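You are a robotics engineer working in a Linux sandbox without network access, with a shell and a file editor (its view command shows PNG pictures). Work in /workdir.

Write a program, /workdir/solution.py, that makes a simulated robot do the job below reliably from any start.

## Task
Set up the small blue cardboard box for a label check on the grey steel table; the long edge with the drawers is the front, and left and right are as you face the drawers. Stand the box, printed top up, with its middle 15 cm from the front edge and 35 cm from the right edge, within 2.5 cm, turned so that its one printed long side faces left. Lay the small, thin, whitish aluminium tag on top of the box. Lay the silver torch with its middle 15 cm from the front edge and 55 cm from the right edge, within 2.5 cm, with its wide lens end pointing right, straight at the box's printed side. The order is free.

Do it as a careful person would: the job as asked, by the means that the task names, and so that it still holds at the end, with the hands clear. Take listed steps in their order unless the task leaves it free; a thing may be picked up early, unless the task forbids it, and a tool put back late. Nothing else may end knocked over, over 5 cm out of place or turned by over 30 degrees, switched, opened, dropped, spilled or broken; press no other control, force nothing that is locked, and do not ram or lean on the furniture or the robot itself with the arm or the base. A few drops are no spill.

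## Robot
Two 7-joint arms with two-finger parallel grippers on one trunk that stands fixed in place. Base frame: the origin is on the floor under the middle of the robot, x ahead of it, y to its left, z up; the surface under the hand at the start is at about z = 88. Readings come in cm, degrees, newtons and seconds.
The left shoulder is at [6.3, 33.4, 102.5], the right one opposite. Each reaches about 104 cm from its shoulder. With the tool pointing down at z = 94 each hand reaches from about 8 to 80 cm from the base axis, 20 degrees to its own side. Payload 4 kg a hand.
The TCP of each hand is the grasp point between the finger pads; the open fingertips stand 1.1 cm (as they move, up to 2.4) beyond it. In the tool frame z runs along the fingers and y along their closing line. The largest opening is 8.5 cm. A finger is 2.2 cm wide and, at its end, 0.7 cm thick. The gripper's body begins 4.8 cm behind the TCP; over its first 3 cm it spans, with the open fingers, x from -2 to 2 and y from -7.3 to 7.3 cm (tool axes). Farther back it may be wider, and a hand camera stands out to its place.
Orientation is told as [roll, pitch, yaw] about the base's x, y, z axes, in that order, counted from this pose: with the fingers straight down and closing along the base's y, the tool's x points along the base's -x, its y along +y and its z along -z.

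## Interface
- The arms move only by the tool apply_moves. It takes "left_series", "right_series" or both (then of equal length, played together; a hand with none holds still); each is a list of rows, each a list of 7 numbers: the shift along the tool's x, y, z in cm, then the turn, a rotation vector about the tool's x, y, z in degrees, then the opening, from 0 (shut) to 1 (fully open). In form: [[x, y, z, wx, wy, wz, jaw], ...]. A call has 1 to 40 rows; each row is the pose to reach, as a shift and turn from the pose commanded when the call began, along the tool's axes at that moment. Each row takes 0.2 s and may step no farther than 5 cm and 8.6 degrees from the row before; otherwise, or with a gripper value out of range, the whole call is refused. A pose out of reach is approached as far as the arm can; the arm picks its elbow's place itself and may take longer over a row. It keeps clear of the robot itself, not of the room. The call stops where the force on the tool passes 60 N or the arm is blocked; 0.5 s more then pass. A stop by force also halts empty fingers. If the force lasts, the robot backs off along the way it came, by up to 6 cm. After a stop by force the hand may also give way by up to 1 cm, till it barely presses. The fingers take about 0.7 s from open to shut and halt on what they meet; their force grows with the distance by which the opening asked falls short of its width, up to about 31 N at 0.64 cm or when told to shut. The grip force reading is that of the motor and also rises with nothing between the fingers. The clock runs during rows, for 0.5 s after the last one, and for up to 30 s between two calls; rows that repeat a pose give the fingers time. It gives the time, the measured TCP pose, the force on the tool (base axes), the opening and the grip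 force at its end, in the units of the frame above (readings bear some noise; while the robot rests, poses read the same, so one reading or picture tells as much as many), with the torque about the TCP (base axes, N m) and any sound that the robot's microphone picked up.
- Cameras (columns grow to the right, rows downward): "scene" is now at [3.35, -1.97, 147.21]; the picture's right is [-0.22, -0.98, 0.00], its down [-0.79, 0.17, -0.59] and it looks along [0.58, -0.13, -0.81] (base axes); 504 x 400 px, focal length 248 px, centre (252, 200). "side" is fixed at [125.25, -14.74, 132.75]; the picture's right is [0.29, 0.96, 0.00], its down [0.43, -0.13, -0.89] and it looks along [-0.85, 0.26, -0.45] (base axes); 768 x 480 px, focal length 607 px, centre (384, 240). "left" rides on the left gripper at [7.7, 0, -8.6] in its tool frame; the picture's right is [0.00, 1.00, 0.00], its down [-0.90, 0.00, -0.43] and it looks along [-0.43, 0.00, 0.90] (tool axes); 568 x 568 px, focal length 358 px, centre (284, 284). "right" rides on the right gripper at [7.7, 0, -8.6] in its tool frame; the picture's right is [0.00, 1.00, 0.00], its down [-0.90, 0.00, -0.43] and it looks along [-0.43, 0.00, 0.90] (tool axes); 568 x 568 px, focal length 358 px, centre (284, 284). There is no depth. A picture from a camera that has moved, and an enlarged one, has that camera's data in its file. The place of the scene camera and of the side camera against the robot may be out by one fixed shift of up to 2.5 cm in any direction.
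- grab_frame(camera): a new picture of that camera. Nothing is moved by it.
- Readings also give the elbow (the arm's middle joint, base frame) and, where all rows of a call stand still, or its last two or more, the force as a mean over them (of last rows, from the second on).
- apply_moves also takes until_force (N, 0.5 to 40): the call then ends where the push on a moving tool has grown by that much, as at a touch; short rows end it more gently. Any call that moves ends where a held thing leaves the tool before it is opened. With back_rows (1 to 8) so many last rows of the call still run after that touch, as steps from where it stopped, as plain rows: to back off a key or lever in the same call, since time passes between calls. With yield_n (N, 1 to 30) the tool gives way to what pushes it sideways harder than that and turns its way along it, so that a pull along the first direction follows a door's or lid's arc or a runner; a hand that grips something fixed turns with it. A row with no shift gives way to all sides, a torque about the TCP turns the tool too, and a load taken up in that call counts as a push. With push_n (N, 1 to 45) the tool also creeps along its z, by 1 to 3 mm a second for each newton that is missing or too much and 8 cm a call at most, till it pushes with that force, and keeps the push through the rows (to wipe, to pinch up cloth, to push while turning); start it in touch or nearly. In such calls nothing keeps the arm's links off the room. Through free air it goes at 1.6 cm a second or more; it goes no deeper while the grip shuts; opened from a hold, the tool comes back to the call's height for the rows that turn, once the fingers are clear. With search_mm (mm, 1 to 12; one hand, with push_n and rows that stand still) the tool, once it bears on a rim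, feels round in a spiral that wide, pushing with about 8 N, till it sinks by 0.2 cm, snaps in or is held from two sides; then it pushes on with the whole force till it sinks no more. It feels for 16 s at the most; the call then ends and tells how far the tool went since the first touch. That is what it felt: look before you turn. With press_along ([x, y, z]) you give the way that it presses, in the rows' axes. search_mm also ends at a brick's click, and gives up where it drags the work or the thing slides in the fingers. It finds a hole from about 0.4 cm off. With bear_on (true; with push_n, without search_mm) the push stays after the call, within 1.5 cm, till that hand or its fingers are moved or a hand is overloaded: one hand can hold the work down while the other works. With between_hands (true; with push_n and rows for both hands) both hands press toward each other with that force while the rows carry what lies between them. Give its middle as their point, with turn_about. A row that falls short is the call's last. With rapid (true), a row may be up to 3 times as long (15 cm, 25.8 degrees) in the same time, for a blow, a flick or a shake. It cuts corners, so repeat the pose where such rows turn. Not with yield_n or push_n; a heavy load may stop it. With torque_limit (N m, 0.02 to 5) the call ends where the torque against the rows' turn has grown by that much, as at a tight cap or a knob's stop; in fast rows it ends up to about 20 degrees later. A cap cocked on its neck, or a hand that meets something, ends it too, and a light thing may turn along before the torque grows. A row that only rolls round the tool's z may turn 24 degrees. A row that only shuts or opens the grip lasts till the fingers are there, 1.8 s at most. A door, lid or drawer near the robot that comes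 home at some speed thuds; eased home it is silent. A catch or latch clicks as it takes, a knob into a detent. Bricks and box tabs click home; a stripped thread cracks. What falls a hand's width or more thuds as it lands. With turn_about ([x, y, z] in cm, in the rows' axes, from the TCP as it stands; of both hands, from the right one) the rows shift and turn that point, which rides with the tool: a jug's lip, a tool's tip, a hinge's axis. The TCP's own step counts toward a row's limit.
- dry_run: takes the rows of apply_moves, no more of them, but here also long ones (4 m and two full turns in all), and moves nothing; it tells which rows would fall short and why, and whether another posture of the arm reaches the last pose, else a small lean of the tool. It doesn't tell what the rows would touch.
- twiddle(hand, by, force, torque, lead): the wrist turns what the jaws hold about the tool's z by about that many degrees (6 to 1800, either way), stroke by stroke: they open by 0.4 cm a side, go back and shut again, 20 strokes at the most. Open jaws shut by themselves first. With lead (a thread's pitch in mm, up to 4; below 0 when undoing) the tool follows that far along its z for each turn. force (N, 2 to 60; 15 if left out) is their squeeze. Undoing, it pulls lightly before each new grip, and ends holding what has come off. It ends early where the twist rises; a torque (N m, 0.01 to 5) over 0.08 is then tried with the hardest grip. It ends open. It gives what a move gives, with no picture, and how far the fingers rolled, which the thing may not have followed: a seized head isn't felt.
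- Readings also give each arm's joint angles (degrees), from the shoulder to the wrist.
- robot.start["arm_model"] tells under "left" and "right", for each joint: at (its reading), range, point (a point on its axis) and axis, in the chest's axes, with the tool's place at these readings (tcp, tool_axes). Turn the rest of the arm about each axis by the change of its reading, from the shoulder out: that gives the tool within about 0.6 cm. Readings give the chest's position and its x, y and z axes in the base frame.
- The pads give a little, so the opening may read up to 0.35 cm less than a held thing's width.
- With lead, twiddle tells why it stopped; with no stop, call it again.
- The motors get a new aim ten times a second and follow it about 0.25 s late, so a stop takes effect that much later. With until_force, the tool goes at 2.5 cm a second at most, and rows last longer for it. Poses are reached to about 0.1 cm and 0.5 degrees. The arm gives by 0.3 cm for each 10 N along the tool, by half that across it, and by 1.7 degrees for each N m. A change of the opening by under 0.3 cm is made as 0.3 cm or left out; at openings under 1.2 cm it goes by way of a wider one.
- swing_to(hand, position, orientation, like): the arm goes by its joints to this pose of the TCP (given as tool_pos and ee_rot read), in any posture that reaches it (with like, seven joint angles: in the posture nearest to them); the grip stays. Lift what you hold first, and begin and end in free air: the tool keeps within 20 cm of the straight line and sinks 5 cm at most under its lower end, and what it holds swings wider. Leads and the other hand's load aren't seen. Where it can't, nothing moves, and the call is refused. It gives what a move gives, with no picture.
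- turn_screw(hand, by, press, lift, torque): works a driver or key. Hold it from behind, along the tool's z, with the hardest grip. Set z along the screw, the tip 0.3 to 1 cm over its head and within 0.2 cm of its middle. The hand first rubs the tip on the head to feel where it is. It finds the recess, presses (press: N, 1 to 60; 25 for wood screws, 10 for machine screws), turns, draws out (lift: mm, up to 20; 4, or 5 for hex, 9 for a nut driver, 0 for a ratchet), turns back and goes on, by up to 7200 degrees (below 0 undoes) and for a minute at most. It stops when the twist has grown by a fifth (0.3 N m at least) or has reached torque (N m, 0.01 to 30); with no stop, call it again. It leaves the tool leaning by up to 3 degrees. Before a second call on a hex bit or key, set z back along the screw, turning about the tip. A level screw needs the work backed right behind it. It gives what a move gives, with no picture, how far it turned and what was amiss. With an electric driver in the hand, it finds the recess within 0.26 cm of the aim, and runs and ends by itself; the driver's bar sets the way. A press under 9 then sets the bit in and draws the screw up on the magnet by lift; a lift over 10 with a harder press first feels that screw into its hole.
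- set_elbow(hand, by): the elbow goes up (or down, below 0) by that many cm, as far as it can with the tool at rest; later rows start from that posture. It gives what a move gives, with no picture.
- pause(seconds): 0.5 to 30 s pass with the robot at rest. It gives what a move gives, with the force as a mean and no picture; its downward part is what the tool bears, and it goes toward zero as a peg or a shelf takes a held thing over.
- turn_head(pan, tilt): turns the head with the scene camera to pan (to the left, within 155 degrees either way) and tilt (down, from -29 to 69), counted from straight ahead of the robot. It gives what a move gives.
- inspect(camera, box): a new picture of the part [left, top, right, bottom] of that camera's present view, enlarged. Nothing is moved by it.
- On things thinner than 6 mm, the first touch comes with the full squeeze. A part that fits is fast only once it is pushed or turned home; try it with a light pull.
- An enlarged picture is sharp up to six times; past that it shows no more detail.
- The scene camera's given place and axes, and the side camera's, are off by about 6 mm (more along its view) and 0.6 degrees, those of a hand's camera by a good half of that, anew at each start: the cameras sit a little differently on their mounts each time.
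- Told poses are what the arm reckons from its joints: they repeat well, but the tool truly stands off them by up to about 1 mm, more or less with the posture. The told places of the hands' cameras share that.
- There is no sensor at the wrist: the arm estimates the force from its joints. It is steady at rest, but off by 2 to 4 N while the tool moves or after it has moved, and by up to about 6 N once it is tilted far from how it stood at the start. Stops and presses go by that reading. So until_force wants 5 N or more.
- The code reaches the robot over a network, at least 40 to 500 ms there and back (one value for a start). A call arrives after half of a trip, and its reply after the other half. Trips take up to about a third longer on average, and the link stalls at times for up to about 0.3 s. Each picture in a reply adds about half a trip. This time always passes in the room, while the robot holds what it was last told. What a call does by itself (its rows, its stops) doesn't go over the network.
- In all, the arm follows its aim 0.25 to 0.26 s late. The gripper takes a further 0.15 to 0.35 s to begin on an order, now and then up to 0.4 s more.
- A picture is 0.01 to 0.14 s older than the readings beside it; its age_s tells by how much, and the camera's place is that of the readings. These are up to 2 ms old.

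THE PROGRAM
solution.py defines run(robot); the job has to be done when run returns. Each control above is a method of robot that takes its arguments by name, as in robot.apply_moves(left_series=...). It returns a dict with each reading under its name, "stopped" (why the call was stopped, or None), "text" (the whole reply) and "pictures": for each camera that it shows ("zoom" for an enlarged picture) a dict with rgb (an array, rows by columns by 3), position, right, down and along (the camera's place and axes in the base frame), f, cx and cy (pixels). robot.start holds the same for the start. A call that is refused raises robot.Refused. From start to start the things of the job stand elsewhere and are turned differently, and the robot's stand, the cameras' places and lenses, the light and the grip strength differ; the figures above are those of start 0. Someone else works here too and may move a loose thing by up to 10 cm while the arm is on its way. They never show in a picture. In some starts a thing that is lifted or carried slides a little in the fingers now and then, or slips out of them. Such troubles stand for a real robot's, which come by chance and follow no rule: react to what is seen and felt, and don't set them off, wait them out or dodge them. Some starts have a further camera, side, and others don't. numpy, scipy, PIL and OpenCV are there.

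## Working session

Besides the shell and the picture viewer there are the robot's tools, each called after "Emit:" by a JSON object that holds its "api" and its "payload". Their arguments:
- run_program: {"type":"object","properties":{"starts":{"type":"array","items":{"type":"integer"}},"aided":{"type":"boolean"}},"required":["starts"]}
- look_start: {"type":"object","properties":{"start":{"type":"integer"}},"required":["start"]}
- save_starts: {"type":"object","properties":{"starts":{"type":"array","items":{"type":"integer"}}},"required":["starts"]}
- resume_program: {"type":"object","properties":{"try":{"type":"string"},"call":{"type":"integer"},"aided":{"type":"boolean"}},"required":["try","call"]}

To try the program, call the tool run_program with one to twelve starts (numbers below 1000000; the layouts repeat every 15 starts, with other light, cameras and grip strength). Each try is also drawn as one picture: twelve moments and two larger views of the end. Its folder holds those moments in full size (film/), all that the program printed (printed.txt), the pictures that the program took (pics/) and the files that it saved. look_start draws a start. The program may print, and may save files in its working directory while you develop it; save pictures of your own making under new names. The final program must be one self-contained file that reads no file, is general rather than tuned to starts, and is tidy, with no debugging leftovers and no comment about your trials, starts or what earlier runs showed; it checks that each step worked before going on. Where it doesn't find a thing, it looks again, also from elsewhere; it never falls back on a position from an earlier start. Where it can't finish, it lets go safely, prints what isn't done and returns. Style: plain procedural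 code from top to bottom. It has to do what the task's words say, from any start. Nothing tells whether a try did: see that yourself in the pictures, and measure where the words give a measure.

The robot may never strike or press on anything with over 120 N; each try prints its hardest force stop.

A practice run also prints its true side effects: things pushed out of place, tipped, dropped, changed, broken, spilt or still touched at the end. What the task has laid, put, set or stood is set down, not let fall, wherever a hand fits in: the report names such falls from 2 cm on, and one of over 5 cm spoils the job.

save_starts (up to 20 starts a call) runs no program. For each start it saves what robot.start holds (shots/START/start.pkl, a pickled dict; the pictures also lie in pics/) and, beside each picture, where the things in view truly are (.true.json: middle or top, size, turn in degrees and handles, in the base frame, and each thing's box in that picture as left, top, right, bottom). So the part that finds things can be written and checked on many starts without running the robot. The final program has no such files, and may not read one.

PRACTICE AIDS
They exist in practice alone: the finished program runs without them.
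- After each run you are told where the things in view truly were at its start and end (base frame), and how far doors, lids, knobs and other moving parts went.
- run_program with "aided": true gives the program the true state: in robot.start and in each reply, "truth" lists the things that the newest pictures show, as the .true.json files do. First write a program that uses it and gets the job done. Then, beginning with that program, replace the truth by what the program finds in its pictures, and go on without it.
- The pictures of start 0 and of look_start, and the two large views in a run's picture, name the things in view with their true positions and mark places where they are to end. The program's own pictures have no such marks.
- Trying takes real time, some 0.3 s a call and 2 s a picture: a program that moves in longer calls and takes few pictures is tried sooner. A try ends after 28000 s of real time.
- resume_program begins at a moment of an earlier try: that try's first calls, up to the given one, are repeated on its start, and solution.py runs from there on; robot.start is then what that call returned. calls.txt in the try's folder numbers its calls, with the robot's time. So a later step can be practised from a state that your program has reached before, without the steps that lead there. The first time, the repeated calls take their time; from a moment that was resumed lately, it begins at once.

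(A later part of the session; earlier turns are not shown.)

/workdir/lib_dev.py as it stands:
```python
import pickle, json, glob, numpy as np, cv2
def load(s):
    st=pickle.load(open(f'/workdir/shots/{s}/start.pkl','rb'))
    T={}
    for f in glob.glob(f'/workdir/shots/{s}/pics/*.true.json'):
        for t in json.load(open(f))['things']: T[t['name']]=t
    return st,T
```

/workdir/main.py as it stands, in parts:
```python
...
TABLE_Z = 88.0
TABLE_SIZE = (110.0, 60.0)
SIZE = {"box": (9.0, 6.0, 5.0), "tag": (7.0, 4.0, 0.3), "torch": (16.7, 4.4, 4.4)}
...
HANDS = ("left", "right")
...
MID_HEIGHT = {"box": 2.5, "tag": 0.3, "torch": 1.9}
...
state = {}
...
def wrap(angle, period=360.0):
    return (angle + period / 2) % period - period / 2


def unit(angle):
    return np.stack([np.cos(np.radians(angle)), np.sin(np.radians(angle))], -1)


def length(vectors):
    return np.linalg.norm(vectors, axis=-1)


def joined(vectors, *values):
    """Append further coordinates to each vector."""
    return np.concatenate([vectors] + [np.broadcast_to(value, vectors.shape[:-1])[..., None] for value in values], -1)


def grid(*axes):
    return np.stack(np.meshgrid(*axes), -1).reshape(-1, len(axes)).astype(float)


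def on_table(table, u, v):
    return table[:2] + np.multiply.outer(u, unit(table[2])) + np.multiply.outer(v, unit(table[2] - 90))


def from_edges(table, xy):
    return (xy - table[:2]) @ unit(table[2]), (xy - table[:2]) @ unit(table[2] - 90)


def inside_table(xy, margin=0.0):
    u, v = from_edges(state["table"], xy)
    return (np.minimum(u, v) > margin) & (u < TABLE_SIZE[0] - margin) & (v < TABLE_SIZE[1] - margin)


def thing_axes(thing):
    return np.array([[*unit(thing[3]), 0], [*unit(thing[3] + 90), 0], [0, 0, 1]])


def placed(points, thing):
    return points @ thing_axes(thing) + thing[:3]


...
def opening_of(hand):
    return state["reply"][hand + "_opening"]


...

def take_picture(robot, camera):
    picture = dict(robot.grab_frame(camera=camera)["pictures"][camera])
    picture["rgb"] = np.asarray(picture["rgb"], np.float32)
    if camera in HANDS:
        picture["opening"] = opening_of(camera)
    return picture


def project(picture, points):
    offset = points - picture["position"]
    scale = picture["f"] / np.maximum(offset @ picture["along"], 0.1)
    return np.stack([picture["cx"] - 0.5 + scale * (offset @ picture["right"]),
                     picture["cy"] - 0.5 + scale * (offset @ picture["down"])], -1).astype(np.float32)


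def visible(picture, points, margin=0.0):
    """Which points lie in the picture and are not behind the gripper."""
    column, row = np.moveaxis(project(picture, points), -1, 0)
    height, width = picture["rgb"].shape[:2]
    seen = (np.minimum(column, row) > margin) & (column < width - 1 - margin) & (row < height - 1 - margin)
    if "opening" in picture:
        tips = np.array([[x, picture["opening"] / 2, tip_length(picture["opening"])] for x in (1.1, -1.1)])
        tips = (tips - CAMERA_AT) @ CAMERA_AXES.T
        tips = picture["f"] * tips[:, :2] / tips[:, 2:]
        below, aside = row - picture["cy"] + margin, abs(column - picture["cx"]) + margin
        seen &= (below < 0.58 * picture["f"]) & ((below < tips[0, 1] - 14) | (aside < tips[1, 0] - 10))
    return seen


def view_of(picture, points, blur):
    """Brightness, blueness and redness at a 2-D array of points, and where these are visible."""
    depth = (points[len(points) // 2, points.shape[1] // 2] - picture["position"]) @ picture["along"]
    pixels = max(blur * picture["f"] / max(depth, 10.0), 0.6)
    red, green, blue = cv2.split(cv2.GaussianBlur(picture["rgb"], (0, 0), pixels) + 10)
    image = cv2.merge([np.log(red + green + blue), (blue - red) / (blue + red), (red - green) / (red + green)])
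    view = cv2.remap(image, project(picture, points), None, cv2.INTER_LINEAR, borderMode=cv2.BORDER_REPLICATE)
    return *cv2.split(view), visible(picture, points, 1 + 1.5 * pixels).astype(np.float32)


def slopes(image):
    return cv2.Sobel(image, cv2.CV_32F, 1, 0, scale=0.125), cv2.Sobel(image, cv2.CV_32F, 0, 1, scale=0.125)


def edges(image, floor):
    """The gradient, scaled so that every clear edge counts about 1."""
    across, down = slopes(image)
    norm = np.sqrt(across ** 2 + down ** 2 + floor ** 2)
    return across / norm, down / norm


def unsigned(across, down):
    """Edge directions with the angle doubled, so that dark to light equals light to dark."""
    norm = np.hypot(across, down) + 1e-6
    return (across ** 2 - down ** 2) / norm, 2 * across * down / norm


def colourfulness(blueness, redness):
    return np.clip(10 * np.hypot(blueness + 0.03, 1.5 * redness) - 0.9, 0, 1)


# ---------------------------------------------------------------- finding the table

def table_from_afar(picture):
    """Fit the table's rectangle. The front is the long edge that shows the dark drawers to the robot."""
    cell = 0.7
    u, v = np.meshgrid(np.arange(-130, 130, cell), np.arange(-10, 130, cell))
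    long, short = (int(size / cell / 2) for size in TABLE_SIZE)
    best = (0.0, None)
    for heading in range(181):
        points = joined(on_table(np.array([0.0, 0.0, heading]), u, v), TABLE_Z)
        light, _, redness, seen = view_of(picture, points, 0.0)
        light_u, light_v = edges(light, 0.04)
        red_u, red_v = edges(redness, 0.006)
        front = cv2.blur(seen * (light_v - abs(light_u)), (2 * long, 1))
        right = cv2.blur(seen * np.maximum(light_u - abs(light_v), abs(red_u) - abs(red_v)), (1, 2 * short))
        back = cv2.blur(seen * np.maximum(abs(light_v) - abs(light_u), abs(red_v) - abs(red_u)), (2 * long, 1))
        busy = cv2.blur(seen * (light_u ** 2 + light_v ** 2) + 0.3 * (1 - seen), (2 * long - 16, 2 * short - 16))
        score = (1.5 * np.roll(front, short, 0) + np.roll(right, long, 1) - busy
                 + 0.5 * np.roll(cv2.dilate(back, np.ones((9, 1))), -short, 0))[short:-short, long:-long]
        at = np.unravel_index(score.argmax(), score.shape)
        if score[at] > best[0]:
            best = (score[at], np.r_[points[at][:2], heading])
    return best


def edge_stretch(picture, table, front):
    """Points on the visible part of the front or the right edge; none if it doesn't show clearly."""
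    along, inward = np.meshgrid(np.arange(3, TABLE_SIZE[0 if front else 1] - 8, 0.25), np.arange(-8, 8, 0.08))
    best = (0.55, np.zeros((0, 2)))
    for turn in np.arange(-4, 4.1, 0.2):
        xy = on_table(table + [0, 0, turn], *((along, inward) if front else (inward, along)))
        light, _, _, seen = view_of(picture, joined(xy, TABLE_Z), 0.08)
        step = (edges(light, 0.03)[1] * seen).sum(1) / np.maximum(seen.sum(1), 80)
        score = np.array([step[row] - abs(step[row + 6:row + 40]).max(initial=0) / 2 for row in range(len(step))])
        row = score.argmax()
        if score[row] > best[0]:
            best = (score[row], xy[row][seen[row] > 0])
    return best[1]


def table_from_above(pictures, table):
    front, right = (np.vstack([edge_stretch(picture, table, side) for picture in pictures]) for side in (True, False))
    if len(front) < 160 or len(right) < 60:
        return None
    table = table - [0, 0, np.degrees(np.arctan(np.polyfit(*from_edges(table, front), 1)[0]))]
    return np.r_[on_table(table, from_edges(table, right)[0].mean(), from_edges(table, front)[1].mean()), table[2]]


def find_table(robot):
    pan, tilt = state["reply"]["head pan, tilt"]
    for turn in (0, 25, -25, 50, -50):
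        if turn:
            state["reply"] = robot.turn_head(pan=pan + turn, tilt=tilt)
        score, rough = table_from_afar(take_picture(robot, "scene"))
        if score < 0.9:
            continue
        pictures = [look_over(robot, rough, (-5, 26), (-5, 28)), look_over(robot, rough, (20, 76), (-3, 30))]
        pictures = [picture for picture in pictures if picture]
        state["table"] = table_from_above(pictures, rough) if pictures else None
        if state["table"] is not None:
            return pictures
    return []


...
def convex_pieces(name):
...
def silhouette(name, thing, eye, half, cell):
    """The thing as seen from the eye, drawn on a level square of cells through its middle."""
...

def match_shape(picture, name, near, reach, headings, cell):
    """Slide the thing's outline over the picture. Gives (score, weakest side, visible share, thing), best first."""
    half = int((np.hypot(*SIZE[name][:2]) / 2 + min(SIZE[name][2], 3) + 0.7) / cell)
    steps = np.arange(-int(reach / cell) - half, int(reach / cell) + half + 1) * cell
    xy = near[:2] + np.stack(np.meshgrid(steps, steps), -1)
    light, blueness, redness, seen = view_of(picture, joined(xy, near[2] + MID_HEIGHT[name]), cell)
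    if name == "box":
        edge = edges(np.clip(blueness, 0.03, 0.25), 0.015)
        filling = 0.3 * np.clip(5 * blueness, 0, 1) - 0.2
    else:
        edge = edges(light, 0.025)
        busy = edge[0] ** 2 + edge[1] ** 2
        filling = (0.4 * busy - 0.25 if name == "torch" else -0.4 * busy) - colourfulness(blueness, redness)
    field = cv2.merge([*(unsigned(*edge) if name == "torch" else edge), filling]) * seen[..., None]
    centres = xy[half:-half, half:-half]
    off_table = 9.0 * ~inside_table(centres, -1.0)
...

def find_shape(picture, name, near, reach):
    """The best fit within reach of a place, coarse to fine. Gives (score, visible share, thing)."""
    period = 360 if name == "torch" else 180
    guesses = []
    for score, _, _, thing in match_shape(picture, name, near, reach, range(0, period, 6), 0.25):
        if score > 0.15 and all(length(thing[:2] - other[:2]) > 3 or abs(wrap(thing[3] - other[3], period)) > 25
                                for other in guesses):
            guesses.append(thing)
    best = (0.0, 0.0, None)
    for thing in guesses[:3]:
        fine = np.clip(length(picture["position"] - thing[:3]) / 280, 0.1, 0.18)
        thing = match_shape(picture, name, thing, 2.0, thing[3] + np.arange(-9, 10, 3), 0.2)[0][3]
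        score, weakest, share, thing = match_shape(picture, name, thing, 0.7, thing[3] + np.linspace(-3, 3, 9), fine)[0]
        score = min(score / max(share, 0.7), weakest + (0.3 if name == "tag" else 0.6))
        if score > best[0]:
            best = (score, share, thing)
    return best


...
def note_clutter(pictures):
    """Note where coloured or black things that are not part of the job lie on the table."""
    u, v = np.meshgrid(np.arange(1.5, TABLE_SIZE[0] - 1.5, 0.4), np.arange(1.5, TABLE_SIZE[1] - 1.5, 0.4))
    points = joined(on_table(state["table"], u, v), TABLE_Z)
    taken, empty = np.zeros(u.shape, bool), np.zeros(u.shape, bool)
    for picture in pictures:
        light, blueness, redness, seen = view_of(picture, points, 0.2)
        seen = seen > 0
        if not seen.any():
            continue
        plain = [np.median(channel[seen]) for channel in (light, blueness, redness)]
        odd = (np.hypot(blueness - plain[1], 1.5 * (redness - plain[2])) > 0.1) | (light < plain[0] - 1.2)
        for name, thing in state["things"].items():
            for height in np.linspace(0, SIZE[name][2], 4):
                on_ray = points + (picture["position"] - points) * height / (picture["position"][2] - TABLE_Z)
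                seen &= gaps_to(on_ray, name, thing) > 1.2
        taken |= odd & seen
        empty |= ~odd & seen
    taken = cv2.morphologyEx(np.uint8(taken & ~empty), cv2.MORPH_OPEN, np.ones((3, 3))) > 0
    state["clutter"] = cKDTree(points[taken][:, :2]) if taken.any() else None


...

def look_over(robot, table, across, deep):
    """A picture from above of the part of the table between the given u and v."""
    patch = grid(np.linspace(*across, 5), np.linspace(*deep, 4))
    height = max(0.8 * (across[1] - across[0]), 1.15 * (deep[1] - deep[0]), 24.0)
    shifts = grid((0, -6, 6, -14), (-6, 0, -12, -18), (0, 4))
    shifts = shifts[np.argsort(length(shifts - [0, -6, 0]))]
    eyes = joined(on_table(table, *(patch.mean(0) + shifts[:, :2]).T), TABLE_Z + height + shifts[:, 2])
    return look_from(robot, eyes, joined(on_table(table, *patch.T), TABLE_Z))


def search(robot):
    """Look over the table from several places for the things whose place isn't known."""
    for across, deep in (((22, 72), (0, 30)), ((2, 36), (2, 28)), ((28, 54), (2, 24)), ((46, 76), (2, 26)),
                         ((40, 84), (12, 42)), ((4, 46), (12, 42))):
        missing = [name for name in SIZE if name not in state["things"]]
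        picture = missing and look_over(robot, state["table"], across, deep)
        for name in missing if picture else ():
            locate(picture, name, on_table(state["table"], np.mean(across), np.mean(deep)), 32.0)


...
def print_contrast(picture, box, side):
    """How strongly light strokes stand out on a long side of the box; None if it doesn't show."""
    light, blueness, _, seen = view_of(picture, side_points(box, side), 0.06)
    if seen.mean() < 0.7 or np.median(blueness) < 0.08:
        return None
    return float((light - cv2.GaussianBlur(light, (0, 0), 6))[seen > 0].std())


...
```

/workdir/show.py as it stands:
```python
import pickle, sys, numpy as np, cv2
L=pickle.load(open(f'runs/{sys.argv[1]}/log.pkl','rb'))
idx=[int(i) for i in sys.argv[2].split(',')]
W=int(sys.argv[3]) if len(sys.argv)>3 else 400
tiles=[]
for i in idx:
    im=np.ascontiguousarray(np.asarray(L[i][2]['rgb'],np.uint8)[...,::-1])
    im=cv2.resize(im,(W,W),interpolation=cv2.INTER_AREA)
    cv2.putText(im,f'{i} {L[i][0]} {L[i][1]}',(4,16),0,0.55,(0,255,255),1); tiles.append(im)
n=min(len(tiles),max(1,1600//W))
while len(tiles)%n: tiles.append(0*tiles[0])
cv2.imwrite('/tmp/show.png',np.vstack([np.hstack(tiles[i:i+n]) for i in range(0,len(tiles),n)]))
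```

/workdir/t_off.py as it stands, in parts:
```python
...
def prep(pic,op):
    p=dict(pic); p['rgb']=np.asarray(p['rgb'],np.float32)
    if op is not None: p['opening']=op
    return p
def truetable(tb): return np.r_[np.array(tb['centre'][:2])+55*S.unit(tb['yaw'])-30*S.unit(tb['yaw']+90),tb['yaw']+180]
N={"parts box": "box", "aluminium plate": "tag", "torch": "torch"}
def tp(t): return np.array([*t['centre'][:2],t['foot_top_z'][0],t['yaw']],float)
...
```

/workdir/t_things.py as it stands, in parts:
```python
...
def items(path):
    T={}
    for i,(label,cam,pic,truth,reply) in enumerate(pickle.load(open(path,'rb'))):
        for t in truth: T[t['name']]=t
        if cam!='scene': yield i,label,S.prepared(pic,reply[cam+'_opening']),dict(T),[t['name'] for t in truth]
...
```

```bash
cd /workdir && cp main.py old/main_v1.py && python - <<'E'
import re
s=open('main.py').read()
s=s.replace('''    if camera in HANDS:
        picture["opening"] = opening_of(camera)
    return picture
''','''    if camera in HANDS:
        picture["opening"] = opening_of(camera)
        balance_white(picture)
    return picture


def balance_white(picture):
    """Scale the colours so that the table's top is neutral grey."""
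    top = joined(on_table(state["table"], *grid(np.arange(2, TABLE_SIZE[0] - 1), np.arange(2, TABLE_SIZE[1] - 1)).T), TABLE_Z)
    columns, rows = project(picture, top[visible(picture, top)]).astype(int).T
    if len(rows) > 50:
        colours = picture["rgb"][rows, columns] + 1
        picture["rgb"] = picture["rgb"] / np.median(colours / colours.mean(1, keepdims=True), 0)
''')
s=s.replace('''    red, green, blue = cv2.split(cv2.GaussianBlur(picture["rgb"], (0, 0), pixels) + 10)
    image = cv2.merge([np.log(red + green + blue), (blue - red) / (blue + red), (red - green) / (red + green)])
    view = cv2.remap(image, project(picture, points), None, cv2.INTER_LINEAR, borderMode=cv2.BORDER_REPLICATE)
''','''    red, green, blue = cv2.split(picture["rgb"] + 8)
    image = cv2.merge([red + green + blue, (blue - red) / (blue + red), (red - green) / (red + green)])
    image = cv2.GaussianBlur(image, (0, 0), pixels)
    image[..., 0] = np.log(image[..., 0])
    view = cv2.remap(image, project(picture, points), None, cv2.INTER_LINEAR, borderMode=cv2.BORDER_REPLICATE)
''')
s=s.replace('np.hypot(blueness + 0.03, 1.5 * redness)','np.hypot(blueness - 0.02, 1.5 * redness)')
s=s.replace('np.clip(blueness, 0.03, 0.25), 0.015','np.clip(blueness, 0.05, 0.22), 0.015')
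s=s.replace('''        score, rough = table_from_afar(take_picture(robot, "scene"))
        if score < 0.9:
            continue
        pictures = [look_over(robot, rough, (-5, 26), (-5, 28)), look_over(robot, rough, (20, 76), (-3, 30))]
        pictures = [picture for picture in pictures if picture]
        state["table"] = table_from_above(pictures, rough) if pictures else None
''','''        score, state["table"] = table_from_afar(take_picture(robot, "scene"))
        if score < 0.9:
            continue
        pictures = [look_over(robot, (-5, 26), (-5, 28)), look_over(robot, (20, 76), (-3, 30))]
        pictures = [picture for picture in pictures if picture]
        state["table"] = table_from_above(pictures, state["table"]) if pictures else None
''')
s=s.replace('def look_over(robot, table, across, deep):','def look_over(robot, across, deep):')
s=s.replace('''    patch = grid(np.linspace(*across, 5), np.linspace(*deep, 4))
''','''    table, patch = state["table"], grid(np.linspace(*across, 5), np.linspace(*deep, 4))
''')
s=s.replace('look_over(robot, state["table"], ','look_over(robot, ')
open('main.py','w').write(s)
E
cat > t_eval.py <<'E'
import os; os.environ['OMP_NUM_THREADS']='1'; os.environ['OPENBLAS_NUM_THREADS']='1'
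import main as S, numpy as np, pickle, sys, glob, cv2
from t_off import prep, truetable, tp, N
from multiprocessing import Pool
cv2.setNumThreads(1)
inside=S.inside_table
NAMES=os.environ.get('N','box,tag,torch').split(',')
def job(a):
    d,i,e=a
    T={t['name']:t for t in e[3]}
    S.state['table']=truetable(T['marking out table'])
    p=prep(e[2],e[4][e[1]+'_opening']); S.balance_white(p)
    out=[]
    for n,t in T.items():
        if N.get(n) not in NAMES: continue
        name=N[n]; th=tp(t); th[2]=88 if th[2]<91 else 93
        fresh=len(e)<6 or n in e[5]
        vis=S.visible(p,np.vstack([S.placed(c,th) for c in S.convex_pieces(name)])).mean()
        S.inside_table=inside
        if fresh and vis>0.7 and t['tilt']%180<5:
            sc,sh,f=S.find_shape(p,name,th+[1,1,0,0],4.5)
            err=(f[:2]-th[:2])@S.thing_axes(th)[:2,:2].T if f is not None else [9,9]
            out.append(('T',name,d,i,round(float(sc),2),round(float(sh),2),round(float(err[0]),1),round(float(err[1]),1),round(float(S.wrap(f[3]-th[3],360 if name=='torch' else 180)),1) if f is not None else 99))
        if os.environ.get('F'):
            r=9 if name=='torch' else 5
            S.inside_table=lambda xy,m=0: inside(xy,m)&(S.length(xy-th[:2])>r)
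            sc,sh,f=S.find_shape(p,name,np.r_[p['position'][:2]+15*p['along'][:2],88],32)
            if f is not None and sh>=0.6: out.append(('F',name,d,i,round(float(sc),2),round(float(sh),2),*np.round(S.from_edges(S.state['table'],f[:2])).tolist()))
    return out
if __name__=='__main__':
    jobs=[]
    for d in sys.argv[1:]:
        L=pickle.load(open(f'{d}/log.pkl','rb')); last=[]
        for i,e in enumerate(L):
            if e[1] in S.HANDS and e[3] and all(np.linalg.norm(np.array(e[2]['position'])-q)>1.5 for q in last[-2:]):
                jobs.append((d.split('/')[-1],i,e)); last.append(np.array(e[2]['position']))
    R=sum(Pool(os.cpu_count()).map(job,jobs,1),[])
    K=int(os.environ.get('K',6))
    for n in NAMES:
        t=[r for r in R if r[:2]==('T',n) and r[5]>=0.6]; f=[r for r in R if r[:2]==('F',n)]
        print(n,len(t),'scores pct',np.percentile([r[4] for r in t],[0,5,25,50]).round(2),'err pct',np.percentile([np.hypot(*r[6:8]) for r in t],[50,90,100]).round(2),'ang',np.percentile([abs(r[8]) for r in t],[50,90,100]).round(1))
        print('  low ',*[r[2:] for r in sorted(t,key=lambda r:r[4])[:K]])
        print('  err ',*[r[2:] for r in sorted(t,key=lambda r:-np.hypot(*r[6:8]))[:K//2]])
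        print('  false',*[r[2:] for r in sorted(f,key=lambda r:-r[4])[:K]])
E
nproc; time F=1 python t_eval.py runs/003_start0 runs/003_start2 runs/005_start0 runs/005_start6
```

```text
2
box 35 scores pct [0.7  0.82 0.92 1.  ] err pct [0.28 0.76 1.  ] ang [0.2 0.8 1.5]
  low  ('005_start0', 7, 0.7, 1.0, -0.1, 0.1, -0.8) ('005_start0', 10, 0.79, 1.0, -0.1, 0.2, 0.0) ('005_start6', 40, 0.83, 1.0, 0.2, 0.7, -0.8) ('005_start0', 20, 0.84, 1.0, 0.1, 0.2, 0.0) ('005_start6', 38, 0.84, 1.0, 0.4, 0.6, -0.8) ('005_start6', 10, 0.85, 1.0, 0.1, 0.6, -0.8)
  err  ('005_start6', 4, 0.98, 1.0, 0.0, -1.0, -0.8) ('005_start6', 9, 1.0, 1.0, -0.1, 0.8, 0.0) ('005_start6', 3, 1.01, 1.0, -0.0, 0.8, -0.8)
  false ('005_start0', 20, 0.57, 0.71, 32.0, 46.0) ('005_start6', 1, 0.34, 0.88, 29.0, 8.0) ('003_start0', 5, 0.29, 0.75, 28.0, 8.0) ('005_start6', 2, 0.28, 1.0, 29.0, 7.0) ('005_start6', 9, 0.28, 0.64, 35.0, 20.0) ('005_start6', 5, 0.27, 0.62, 33.0, 15.0)
tag 34 scores pct [0.37 0.39 0.74 0.89] err pct [0.28 0.79 7.28] ang [ 0.5 14.9 79. ]
  low  ('003_start0', 28, 0.37, 1.0, 1.6, -1.6, -79.0) ('005_start6', 10, 0.39, 1.0, 0.1, -0.2, 20.5) ('005_start6', 40, 0.39, 1.0, 0.1, -0.4, 22.0) ('003_start0', 27, 0.41, 1.0, 2.9, 0.1, -1.8) ('005_start6', 38, 0.41, 1.0, 0.1, 0.6, -0.5) ('003_start0', 15, 0.49, 1.0, -7.1, 1.6, -70.2)
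  err  ('003_start0', 15, 0.49, 1.0, -7.1, 1.6, -70.2) ('003_start0', 27, 0.41, 1.0, 2.9, 0.1, -1.8) ('003_start0', 28, 0.37, 1.0, 1.6, -1.6, -79.0)
  false ('005_start0', 1, 0.62, 1.0, 2.0, 33.0) ('005_start6', 4, 0.61, 0.78, 31.0, 3.0) ('003_start0', 4, 0.57, 0.98, 32.0, 2.0) ('003_start0', 2, 0.53, 1.0, 32.0, 3.0) ('003_start0', 3, 0.53, 1.0, 29.0, 3.0) ('003_start2', 2, 0.53, 1.0, 32.0, 3.0)
torch 37 scores pct [0.61 0.63 0.79 0.83] err pct [0.3  1.31 2.13] ang [  1.    3.8 178.5]
  low  ('003_start0', 22, 0.61, 1.0, 0.8, 0.2, -178.5) ('003_start0', 27, 0.61, 0.7, 1.5, -1.5, 13.0) ('005_start0', 11, 0.64, 1.0, -0.5, -0.5, 3.0) ('003_start2', 26, 0.65, 0.71, 1.8, 0.8, 1.0) ('003_start2', 27, 0.65, 0.7, 1.6, 1.4, -3.5) ('003_start0', 26, 0.71, 0.79, 1.4, 0.3, -2.0)
  err  ('003_start2', 27, 0.65, 0.7, 1.6, 1.4, -3.5) ('003_start0', 27, 0.61, 0.7, 1.5, -1.5, 13.0) ('003_start2', 26, 0.65, 0.71, 1.8, 0.8, 1.0)
  false ('005_start0', 20, 0.53, 0.72, 22.0, 41.0) ('005_start0', 2, 0.5, 1.0, 36.0, -1.0) ('005_start6', 4, 0.49, 0.8, 28.0, 2.0) ('003_start0', 1, 0.46, 1.0, 28.0, 2.0) ('003_start2', 12, 0.46, 0.74, 37.0, -1.0) ('005_start6', 11, 0.45, 1.0, 34.0, -1.0)
real	2m41.325s
user	5m5.181s
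sys	0m9.998s
```

```bash
cd /workdir && python show.py 003_start0 15,22,26,27,28,21,23,24
```

```text
(no output)
```

View /tmp/show.png

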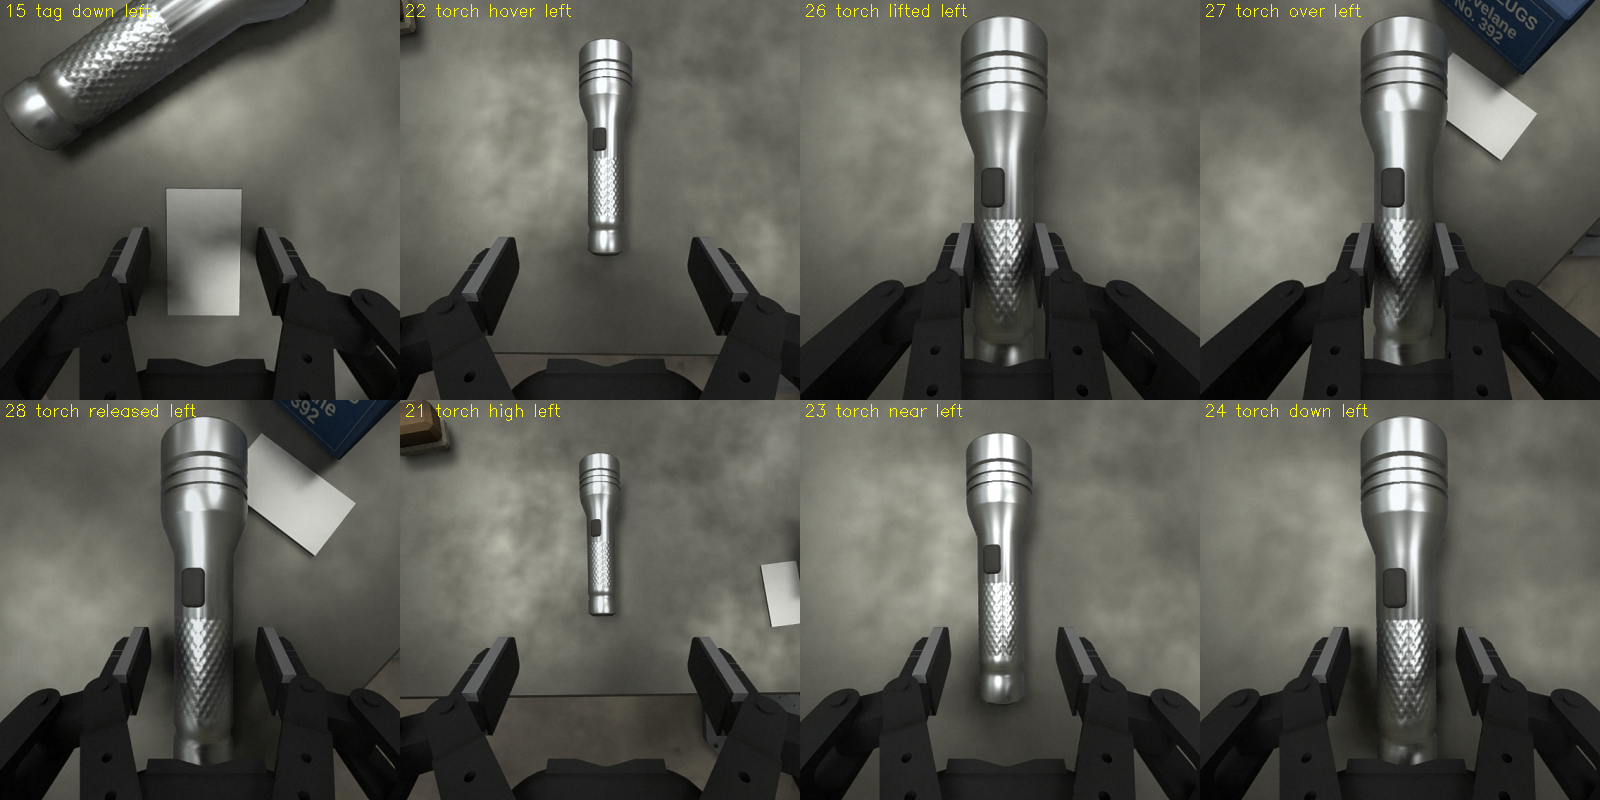

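```bash
cd /workdir && cat > t_ov.py <<'E'
import main as S, numpy as np, pickle, sys, cv2
from t_off import prep, truetable, tp, N
name=sys.argv[1]; tiles=[]
for a in sys.argv[2:]:
    d,i=a.split(':'); e=pickle.load(open(f'runs/{d}/log.pkl','rb'))[int(i)]
    T={t['name']:t for t in e[3]}; S.state['table']=truetable(T['marking out table'])
    p=prep(e[2],e[4][e[1]+'_opening']); S.balance_white(p)
    th=tp([t for n,t in T.items() if N.get(n)==name][0]); th[2]=88 if th[2]<91 else 93
    sc,sh,f=S.find_shape(p,name,th,4.5); print(a,sc,sh,f-th)
    cell=0.05; h=200
    st=np.arange(-h,h+1)*cell; xy=th[:2]+np.stack(np.meshgrid(st,st),-1)
    P=S.joined(xy,th[2]+S.MID_HEIGHT[name])
    im=cv2.remap(p['rgb'],S.project(p,P),None,cv2.INTER_LINEAR)[...,::-1].clip(0,255).astype(np.uint8).copy()
    raw=im.copy()
    for t,c in ((th,(0,255,0)),(f,(0,0,255))):
        m=S.silhouette(name,t,p['position'],h,cell); cs,_=cv2.findContours((m>.5).astype(np.uint8),0,1)
        cv2.drawContours(im,cs,-1,c,1,offset=tuple(np.round((t[:2]-th[:2])/cell).astype(int).tolist()))
    light=S.view_of(p,P[::2,::2],0.1)[0]; ex,ey=S.edges(light,0.025); u=S.unsigned(ex,ey)
    hsv=np.dstack([(np.degrees(np.arctan2(u[1],u[0]))%360/2),0*ex+255,255*np.hypot(ex,ey)]).astype(np.uint8)
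    tiles.append(np.vstack([im,cv2.resize(cv2.cvtColor(hsv,cv2.COLOR_HSV2BGR),(401,401))]))
cv2.imwrite('/tmp/show.png',np.hstack(tiles))
E
python t_ov.py torch 003_start0:22 005_start0:11 005_start0:2 005_start6:2
```

```text
003_start0:22 0.6082037687301636 1.0 [  0.75  -0.45   0.   181.5 ]
005_start0:11 0.6372604 1.0 [ -0.7   -0.05   0.   363.  ]
005_start0:2 0.8126785755157471 1.0 [ -0.58  -0.35   0.   363.75]
005_start6:2 0.8388449549674988 1.0 [-0.75  0.25  0.    0.  ]
```

View /tmp/show.png

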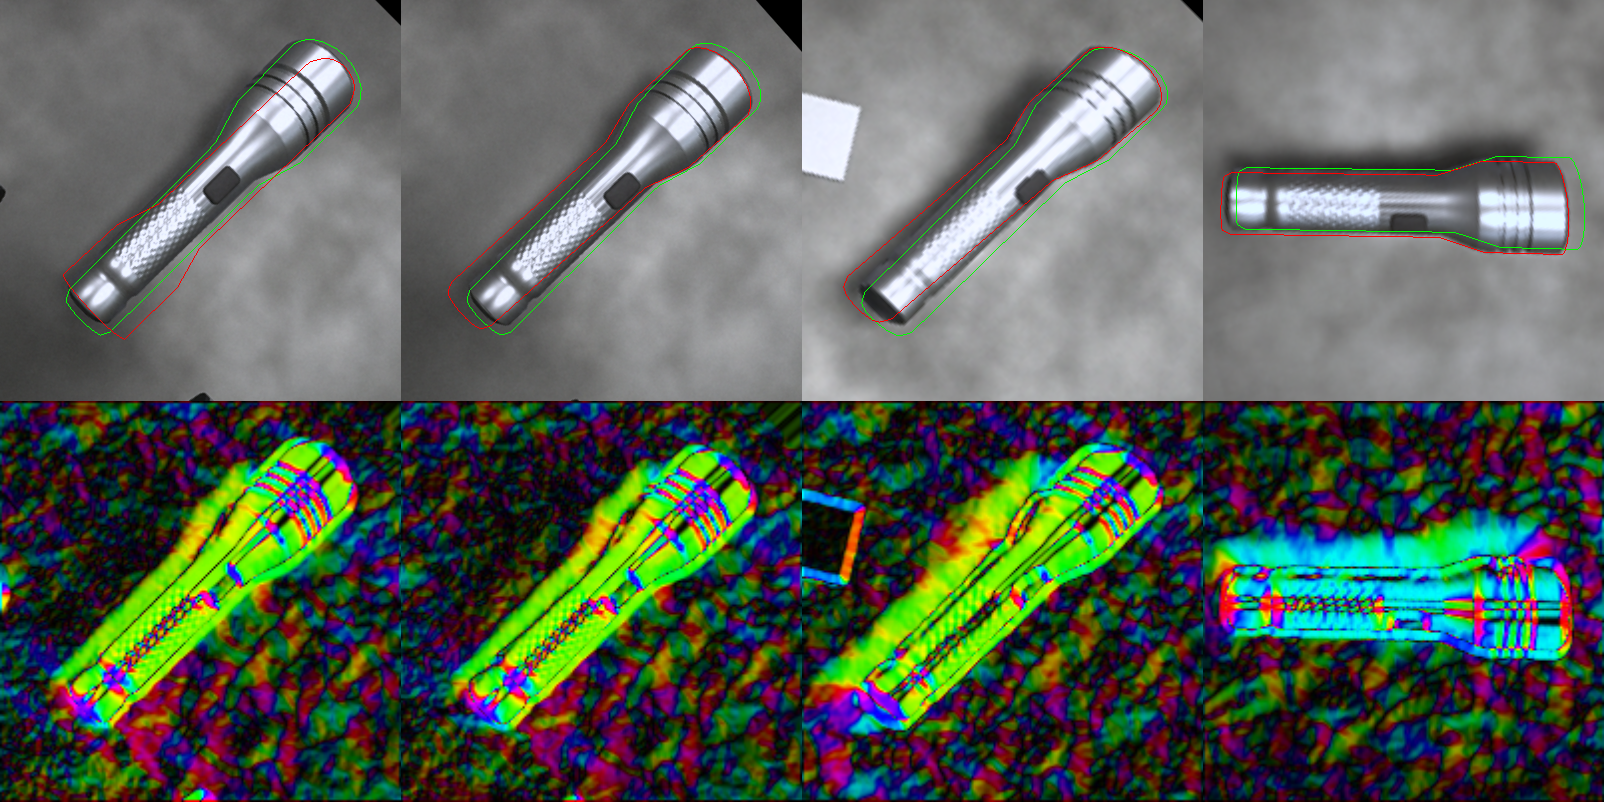

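```bash
cd /workdir && cat > t_f.py <<'E'
import main as S, numpy as np, pickle, sys, cv2
from t_off import prep, truetable, tp, N
name='torch'; tiles=[]
for a in sys.argv[1:]:
    d,i=a.split(':'); e=pickle.load(open(f'runs/{d}/log.pkl','rb'))[int(i)]
    T={t['name']:t for t in e[3]}; S.state['table']=truetable(T['marking out table'])
    p=prep(e[2],e[4][e[1]+'_opening']); S.balance_white(p)
    th=tp([t for n,t in T.items() if N.get(n)==name][0]); th[2]=88
    cell=0.1; h=100
    st=np.arange(-h,h+1)*cell; xy=th[:2]+np.stack(np.meshgrid(st,st),-1)
    P=S.joined(xy,th[2]+S.MID_HEIGHT[name])
    light=S.view_of(p,P,0.08)[0]
    gx,gy=S.slopes(light); xx,xy_=S.slopes(gx); _,yy=S.slopes(gy)
    m=np.sqrt(xx**2+yy**2+2*xy_**2); fl=5*np.median(m); print(np.median(m))
    d1=m**2/(m**2+fl**2)
    hp=light-cv2.GaussianBlur(light,(0,0),2.5); ex,ey=S.slopes(hp); m2=np.hypot(ex,ey); d2=m2**2/(m2**2+(5*np.median(m2))**2)
    col=[]
    for im in (d1,d2):
        im=cv2.cvtColor(cv2.resize((255*im).astype(np.uint8),(401,401)),cv2.COLOR_GRAY2BGR)
        m=S.silhouette(name,th,p['position'],200,0.05); cs,_=cv2.findContours((m>.5).astype(np.uint8),0,1)
        cv2.drawContours(im,cs,-1,(0,255,0),1); col.append(im)
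    tiles.append(np.vstack(col))
cv2.imwrite('/tmp/show.png',np.hstack(tiles))
E
python t_f.py 003_start0:22 005_start0:20 005_start0:2 005_start6:2
```

```text
0.0039484757
0.003266109
0.0041031456
0.0034289595
```

View /tmp/show.png

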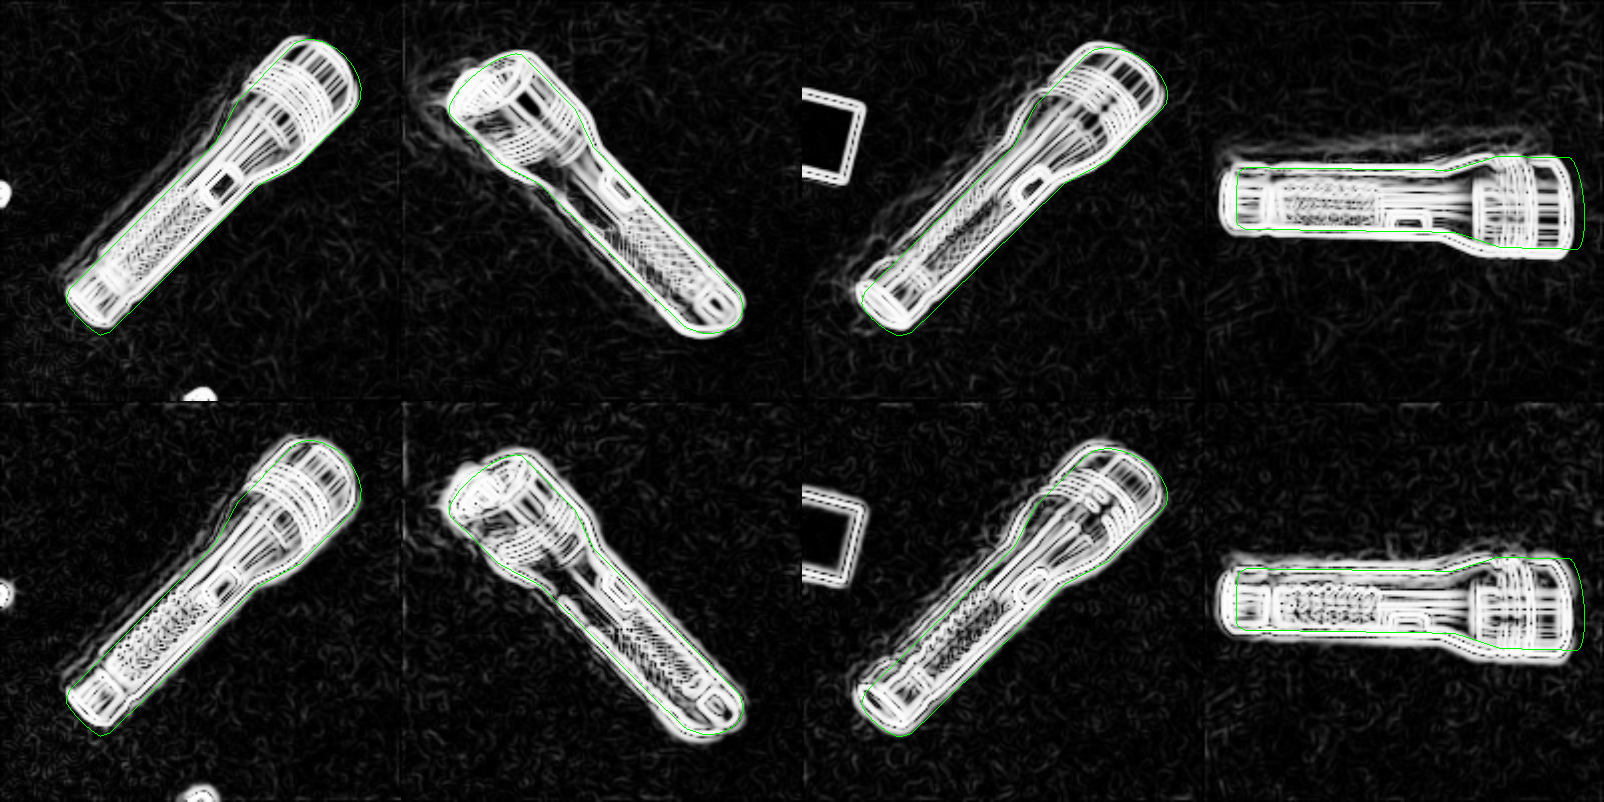

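```bash
cd /workdir && python - <<'E'
s=open('main.py').read()
a=s.index('def take_picture('); b=s.index('def project(')
s=s[:a]+'''def take_picture(robot, camera):
    picture = dict(robot.grab_frame(camera=camera)["pictures"][camera])
    if camera in HANDS:
        picture["opening"] = opening_of(camera)
    picture["cues"] = cues_of(picture)
    return picture


def cues_of(picture):
    """Brightness, blueness and redness against the table's grey, and the amount of fine detail."""
    rgb = np.asarray(picture["rgb"], np.float32) + 8
    if state["table"] is not None:
        top = joined(on_table(state["table"], *grid(*(np.arange(2, size - 1) for size in TABLE_SIZE)).T), TABLE_Z)
        columns, rows = project(picture, top[visible(picture, top)]).astype(int).T
        if len(rows) > 50:
            rgb /= np.median(rgb[rows, columns] / rgb[rows, columns].mean(1, keepdims=True), 0)
    red, green, blue = cv2.split(rgb)
    light = np.log(cv2.GaussianBlur(red + green + blue, (0, 0), 1.0))
    bend = sum(second ** 2 for first in slopes(light) for second in slopes(first))
    detail = bend / (bend + 25 * np.median(bend))
    detail = cv2.erode(cv2.dilate(detail, disc(7)), disc(11))
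    return cv2.merge([red + green + blue, (blue - red) / (blue + red), (red - green) / (red + green), detail])


def disc(width):
    return cv2.getStructuringElement(cv2.MORPH_ELLIPSE, (width, width))


'''+s[b:]
a=s.index('def view_of('); b=s.index('def slopes(')
s=s[:a]+'''def view_of(picture, points, blur):
    """The four cues at a 2-D array of points, and where these are visible."""
    depth = (points[len(points) // 2, points.shape[1] // 2] - picture["position"]) @ picture["along"]
    pixels = max(blur * picture["f"] / max(depth, 10.0), 0.6)
    cues = cv2.GaussianBlur(picture["cues"], (0, 0), pixels)
    view = cv2.remap(cues, project(picture, points), None, cv2.INTER_LINEAR, borderMode=cv2.BORDER_REPLICATE)
    brightness, *others = cv2.split(view)
    return np.log(brightness), *others, visible(picture, points, 1 + 1.5 * pixels).astype(np.float32)


'''+s[b:]
a=s.index('def unsigned('); b=s.index('def colourfulness(')
s=s[:a]+s[b:]
s=s.replace('light, _, redness, seen = view_of','light, _, redness, _, seen = view_of')
s=s.replace('light, _, _, seen = view_of','light, *_, seen = view_of')
s=s.replace('light, blueness, redness, seen = view_of(picture, points, 0.2)','light, blueness, redness, _, seen = view_of(picture, points, 0.2)')
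s=s.replace('light, blueness, _, seen = view_of','light, blueness, _, _, seen = view_of')
a=s.index('def match_shape('); b=s.index('def find_shape(')
s=s[:a]+'''def evidence_for(picture, name, points, cell):
    """Where edges lead into something like the thing, where its surface shows, and what can be judged at all."""
    light, blueness, redness, detail, seen = view_of(picture, points, cell)
    colour = np.clip(10 * np.hypot(blueness - 0.02, 1.5 * redness) - 0.9, 0, 1)
    if name == "box":
        return *edges(np.clip(blueness, 0.05, 0.22), 0.015), 0.3 * np.clip(5 * blueness, 0, 1) - 0.2, seen
    if points[0, 0, 2] < TABLE_Z + SIZE["box"][2]:
        seen *= cv2.erode(np.uint8(colour < 0.5), disc(2 * int(0.5 / cell) + 1)) * inside_table(points[..., :2], 0.8)
    if name == "torch":
        return *edges(np.clip(detail, 0.2, 0.7), 0.04), 0.6 * detail - 0.4, seen
    across, down = edges(light, 0.025)
    return across, down, -0.4 * (across ** 2 + down ** 2) - colour, seen


def match_shape(picture, name, near, reach, headings, cell):
    """Slide the thing's outline over the picture. Gives (score, weakest side, visible share, thing), best first."""
    half = int((np.hypot(*SIZE[name][:2]) / 2 + min(SIZE[name][2], 3) + 0.7) / cell)
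    steps = np.arange(-int(reach / cell) - half, int(reach / cell) + half + 1) * cell
    xy = near[:2] + np.stack(np.meshgrid(steps, steps), -1)
    *evidence, seen = evidence_for(picture, name, joined(xy, near[2] + MID_HEIGHT[name]), cell)
    field = cv2.merge(evidence) * seen[..., None]
    centres = xy[half:-half, half:-half]
    off_table = 9.0 * ~inside_table(centres)
    found = []
    for heading in headings:
        mask = silhouette(name, np.r_[near[:3], heading], picture["position"], half, cell)
        normal = np.dstack(slopes(mask))
        rim = length(normal)
        core = cv2.erode(mask, disc(5))
        score = cv2.matchTemplate(field, np.dstack([normal / rim.sum(), core / core.sum()]), cv2.TM_CCORR) - off_table
        row, column = np.unravel_index(score.argmax(), score.shape)
        window = np.s_[row:row + len(mask), column:column + len(mask)]
        agreement, shown = (field[window][..., :2] * normal).sum(-1), seen[window] * rim
        sides = [normal @ unit(heading + turn) > 0.7 * rim for turn in (0, 90, 180, 270)]
        weakest = min([agreement[side].sum() / shown[side].sum() for side in sides
                       if shown[side].sum() > 0.4 * rim[side].sum()], default=0.0)
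        found.append((score[row, column], weakest, shown.sum() / rim.sum(), np.r_[centres[row, column], near[2], heading]))
    return sorted(found, key=lambda entry: -entry[0])


'''+s[b:]
a=s.index('def colourfulness('); b=s.index('# ---------------------------------------------------------------- finding the table')
s=s[:a]+s[b:]
s=s.replace('''        score, state["table"] = table_from_afar(take_picture(robot, "scene"))
        if score < 0.9:
            continue
''','''        score, rough = table_from_afar(take_picture(robot, "scene"))
        if score < 0.9:
            continue
        state["table"] = rough
''')
s=s.replace('table_from_above(pictures, state["table"])','table_from_above(pictures, rough)')
open('main.py','w').write(s)
for f in ('t_eval.py','t_ov.py'):
    t=open(f).read().replace("S.balance_white(p)","p['cues']=S.cues_of(p)"); open(f,'w').write(t)
t=open('t_eval.py').read()
t=t.replace("if e[1] in S.HANDS and e[3] and","if e[1] in S.HANDS and e[3] and not any(w in e[0] for w in ('down','lifted','over','released','gripped','shut')) and")
t=t.replace("S.inside_table=lambda xy,m=0: inside(xy,m)&(S.length(xy-th[:2])>r)","S.inside_table=lambda xy,m=0: inside(xy,m)&((S.length(xy-th[:2])>r)|(m>0))")
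open('t_eval.py','w').write(t)
E
time F=1 python t_eval.py runs/003_start0 runs/003_start2 runs/005_start0 runs/005_start6
```

```text
box 31 scores pct [0.71 0.83 0.91 1.  ] err pct [0.28 0.76 1.  ] ang [0.  0.8 0.8]
  low  ('005_start0', 7, 0.71, 1.0, -0.1, 0.1, -0.8) ('005_start0', 10, 0.81, 1.0, -0.1, 0.2, 0.0) ('005_start0', 20, 0.85, 1.0, 0.1, 0.2, 0.0) ('005_start6', 10, 0.86, 1.0, 0.1, 0.6, -0.8) ('005_start6', 38, 0.86, 1.0, 0.4, 0.6, -0.8) ('003_start2', 20, 0.88, 1.0, 0.2, -0.1, 0.2)
  err  ('005_start6', 4, 1.0, 1.0, 0.0, -1.0, -0.8) ('005_start6', 9, 1.01, 1.0, -0.1, 0.8, 0.0) ('005_start6', 3, 1.01, 1.0, -0.0, 0.8, -0.8)
  false ('005_start0', 20, 0.56, 0.72, 32.0, 46.0) ('005_start6', 1, 0.34, 0.88, 29.0, 8.0) ('003_start0', 5, 0.29, 0.75, 28.0, 8.0) ('005_start6', 9, 0.29, 0.64, 35.0, 20.0) ('005_start6', 2, 0.28, 1.0, 29.0, 7.0) ('005_start6', 7, 0.27, 0.98, 33.0, 14.0)
tag 24 scores pct [0.61 0.71 0.8  0.9 ] err pct [0.3  0.68 0.85] ang [0.4 1.  1.8]
  low  ('003_start0', 29, 0.61, 1.0, 0.1, 0.3, -1.8) ('003_start0', 30, 0.7, 0.9, -0.2, 0.0, -1.8) ('003_start0', 14, 0.75, 1.0, -0.2, 0.2, -0.5) ('003_start0', 21, 0.76, 0.67, -0.3, -0.1, 0.5) ('005_start0', 9, 0.76, 1.0, -0.2, 0.2, -0.5) ('005_start6', 10, 0.77, 0.6, -0.2, 0.7, -0.5)
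  err  ('005_start6', 6, 0.93, 1.0, 0.3, -0.8, 1.0) ('005_start6', 10, 0.77, 0.6, -0.2, 0.7, -0.5) ('005_start6', 38, 0.83, 0.64, -0.0, 0.7, -0.5)
  false ('005_start6', 4, 0.6, 0.78, 31.0, 3.0) ('005_start6', 1, 0.53, 1.0, 3.0, 33.0) ('005_start0', 1, 0.51, 0.78, 3.0, 33.0) ('005_start6', 11, 0.51, 1.0, 55.0, 34.0) ('005_start6', 41, 0.5, 1.0, 55.0, 34.0) ('005_start0', 19, 0.49, 1.0, 55.0, 19.0)
torch 25 scores pct [0.38 0.49 0.59 0.63] err pct [0.36 0.79 5.  ] ang [  0.8   1.5 177.8]
  low  ('003_start0', 12, 0.38, 0.93, -1.7, -0.3, 1.5) ('005_start0', 15, 0.49, 0.72, 0.0, 0.2, 1.5) ('003_start0', 23, 0.51, 1.0, -0.4, -0.3, 0.8) ('005_start0', 8, 0.51, 0.75, -0.3, -0.3, 0.8) ('005_start0', 12, 0.53, 1.0, -0.4, -0.3, 0.8) ('003_start2', 32, 0.58, 0.76, -0.6, -0.1, 0.2)
  err  ('003_start2', 23, 0.59, 0.72, -5.0, 0.1, -177.8) ('003_start0', 12, 0.38, 0.93, -1.7, -0.3, 1.5) ('005_start6', 2, 0.91, 1.0, -0.8, -0.0, 0.8)
  false ('005_start0', 1, 0.45, 0.68, 12.0, 37.0) ('003_start0', 30, 0.32, 0.65, 57.0, 4.0) ('003_start0', 32, 0.32, 0.63, 57.0, 4.0) ('005_start6', 41, 0.32, 0.62, 57.0, 38.0) ('005_start6', 11, 0.31, 0.62, 57.0, 38.0) ('003_start0', 29, 0.29, 0.66, 56.0, 3.0)
real	1m24.032s
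user	2m42.389s
sys	0m0.875s
```

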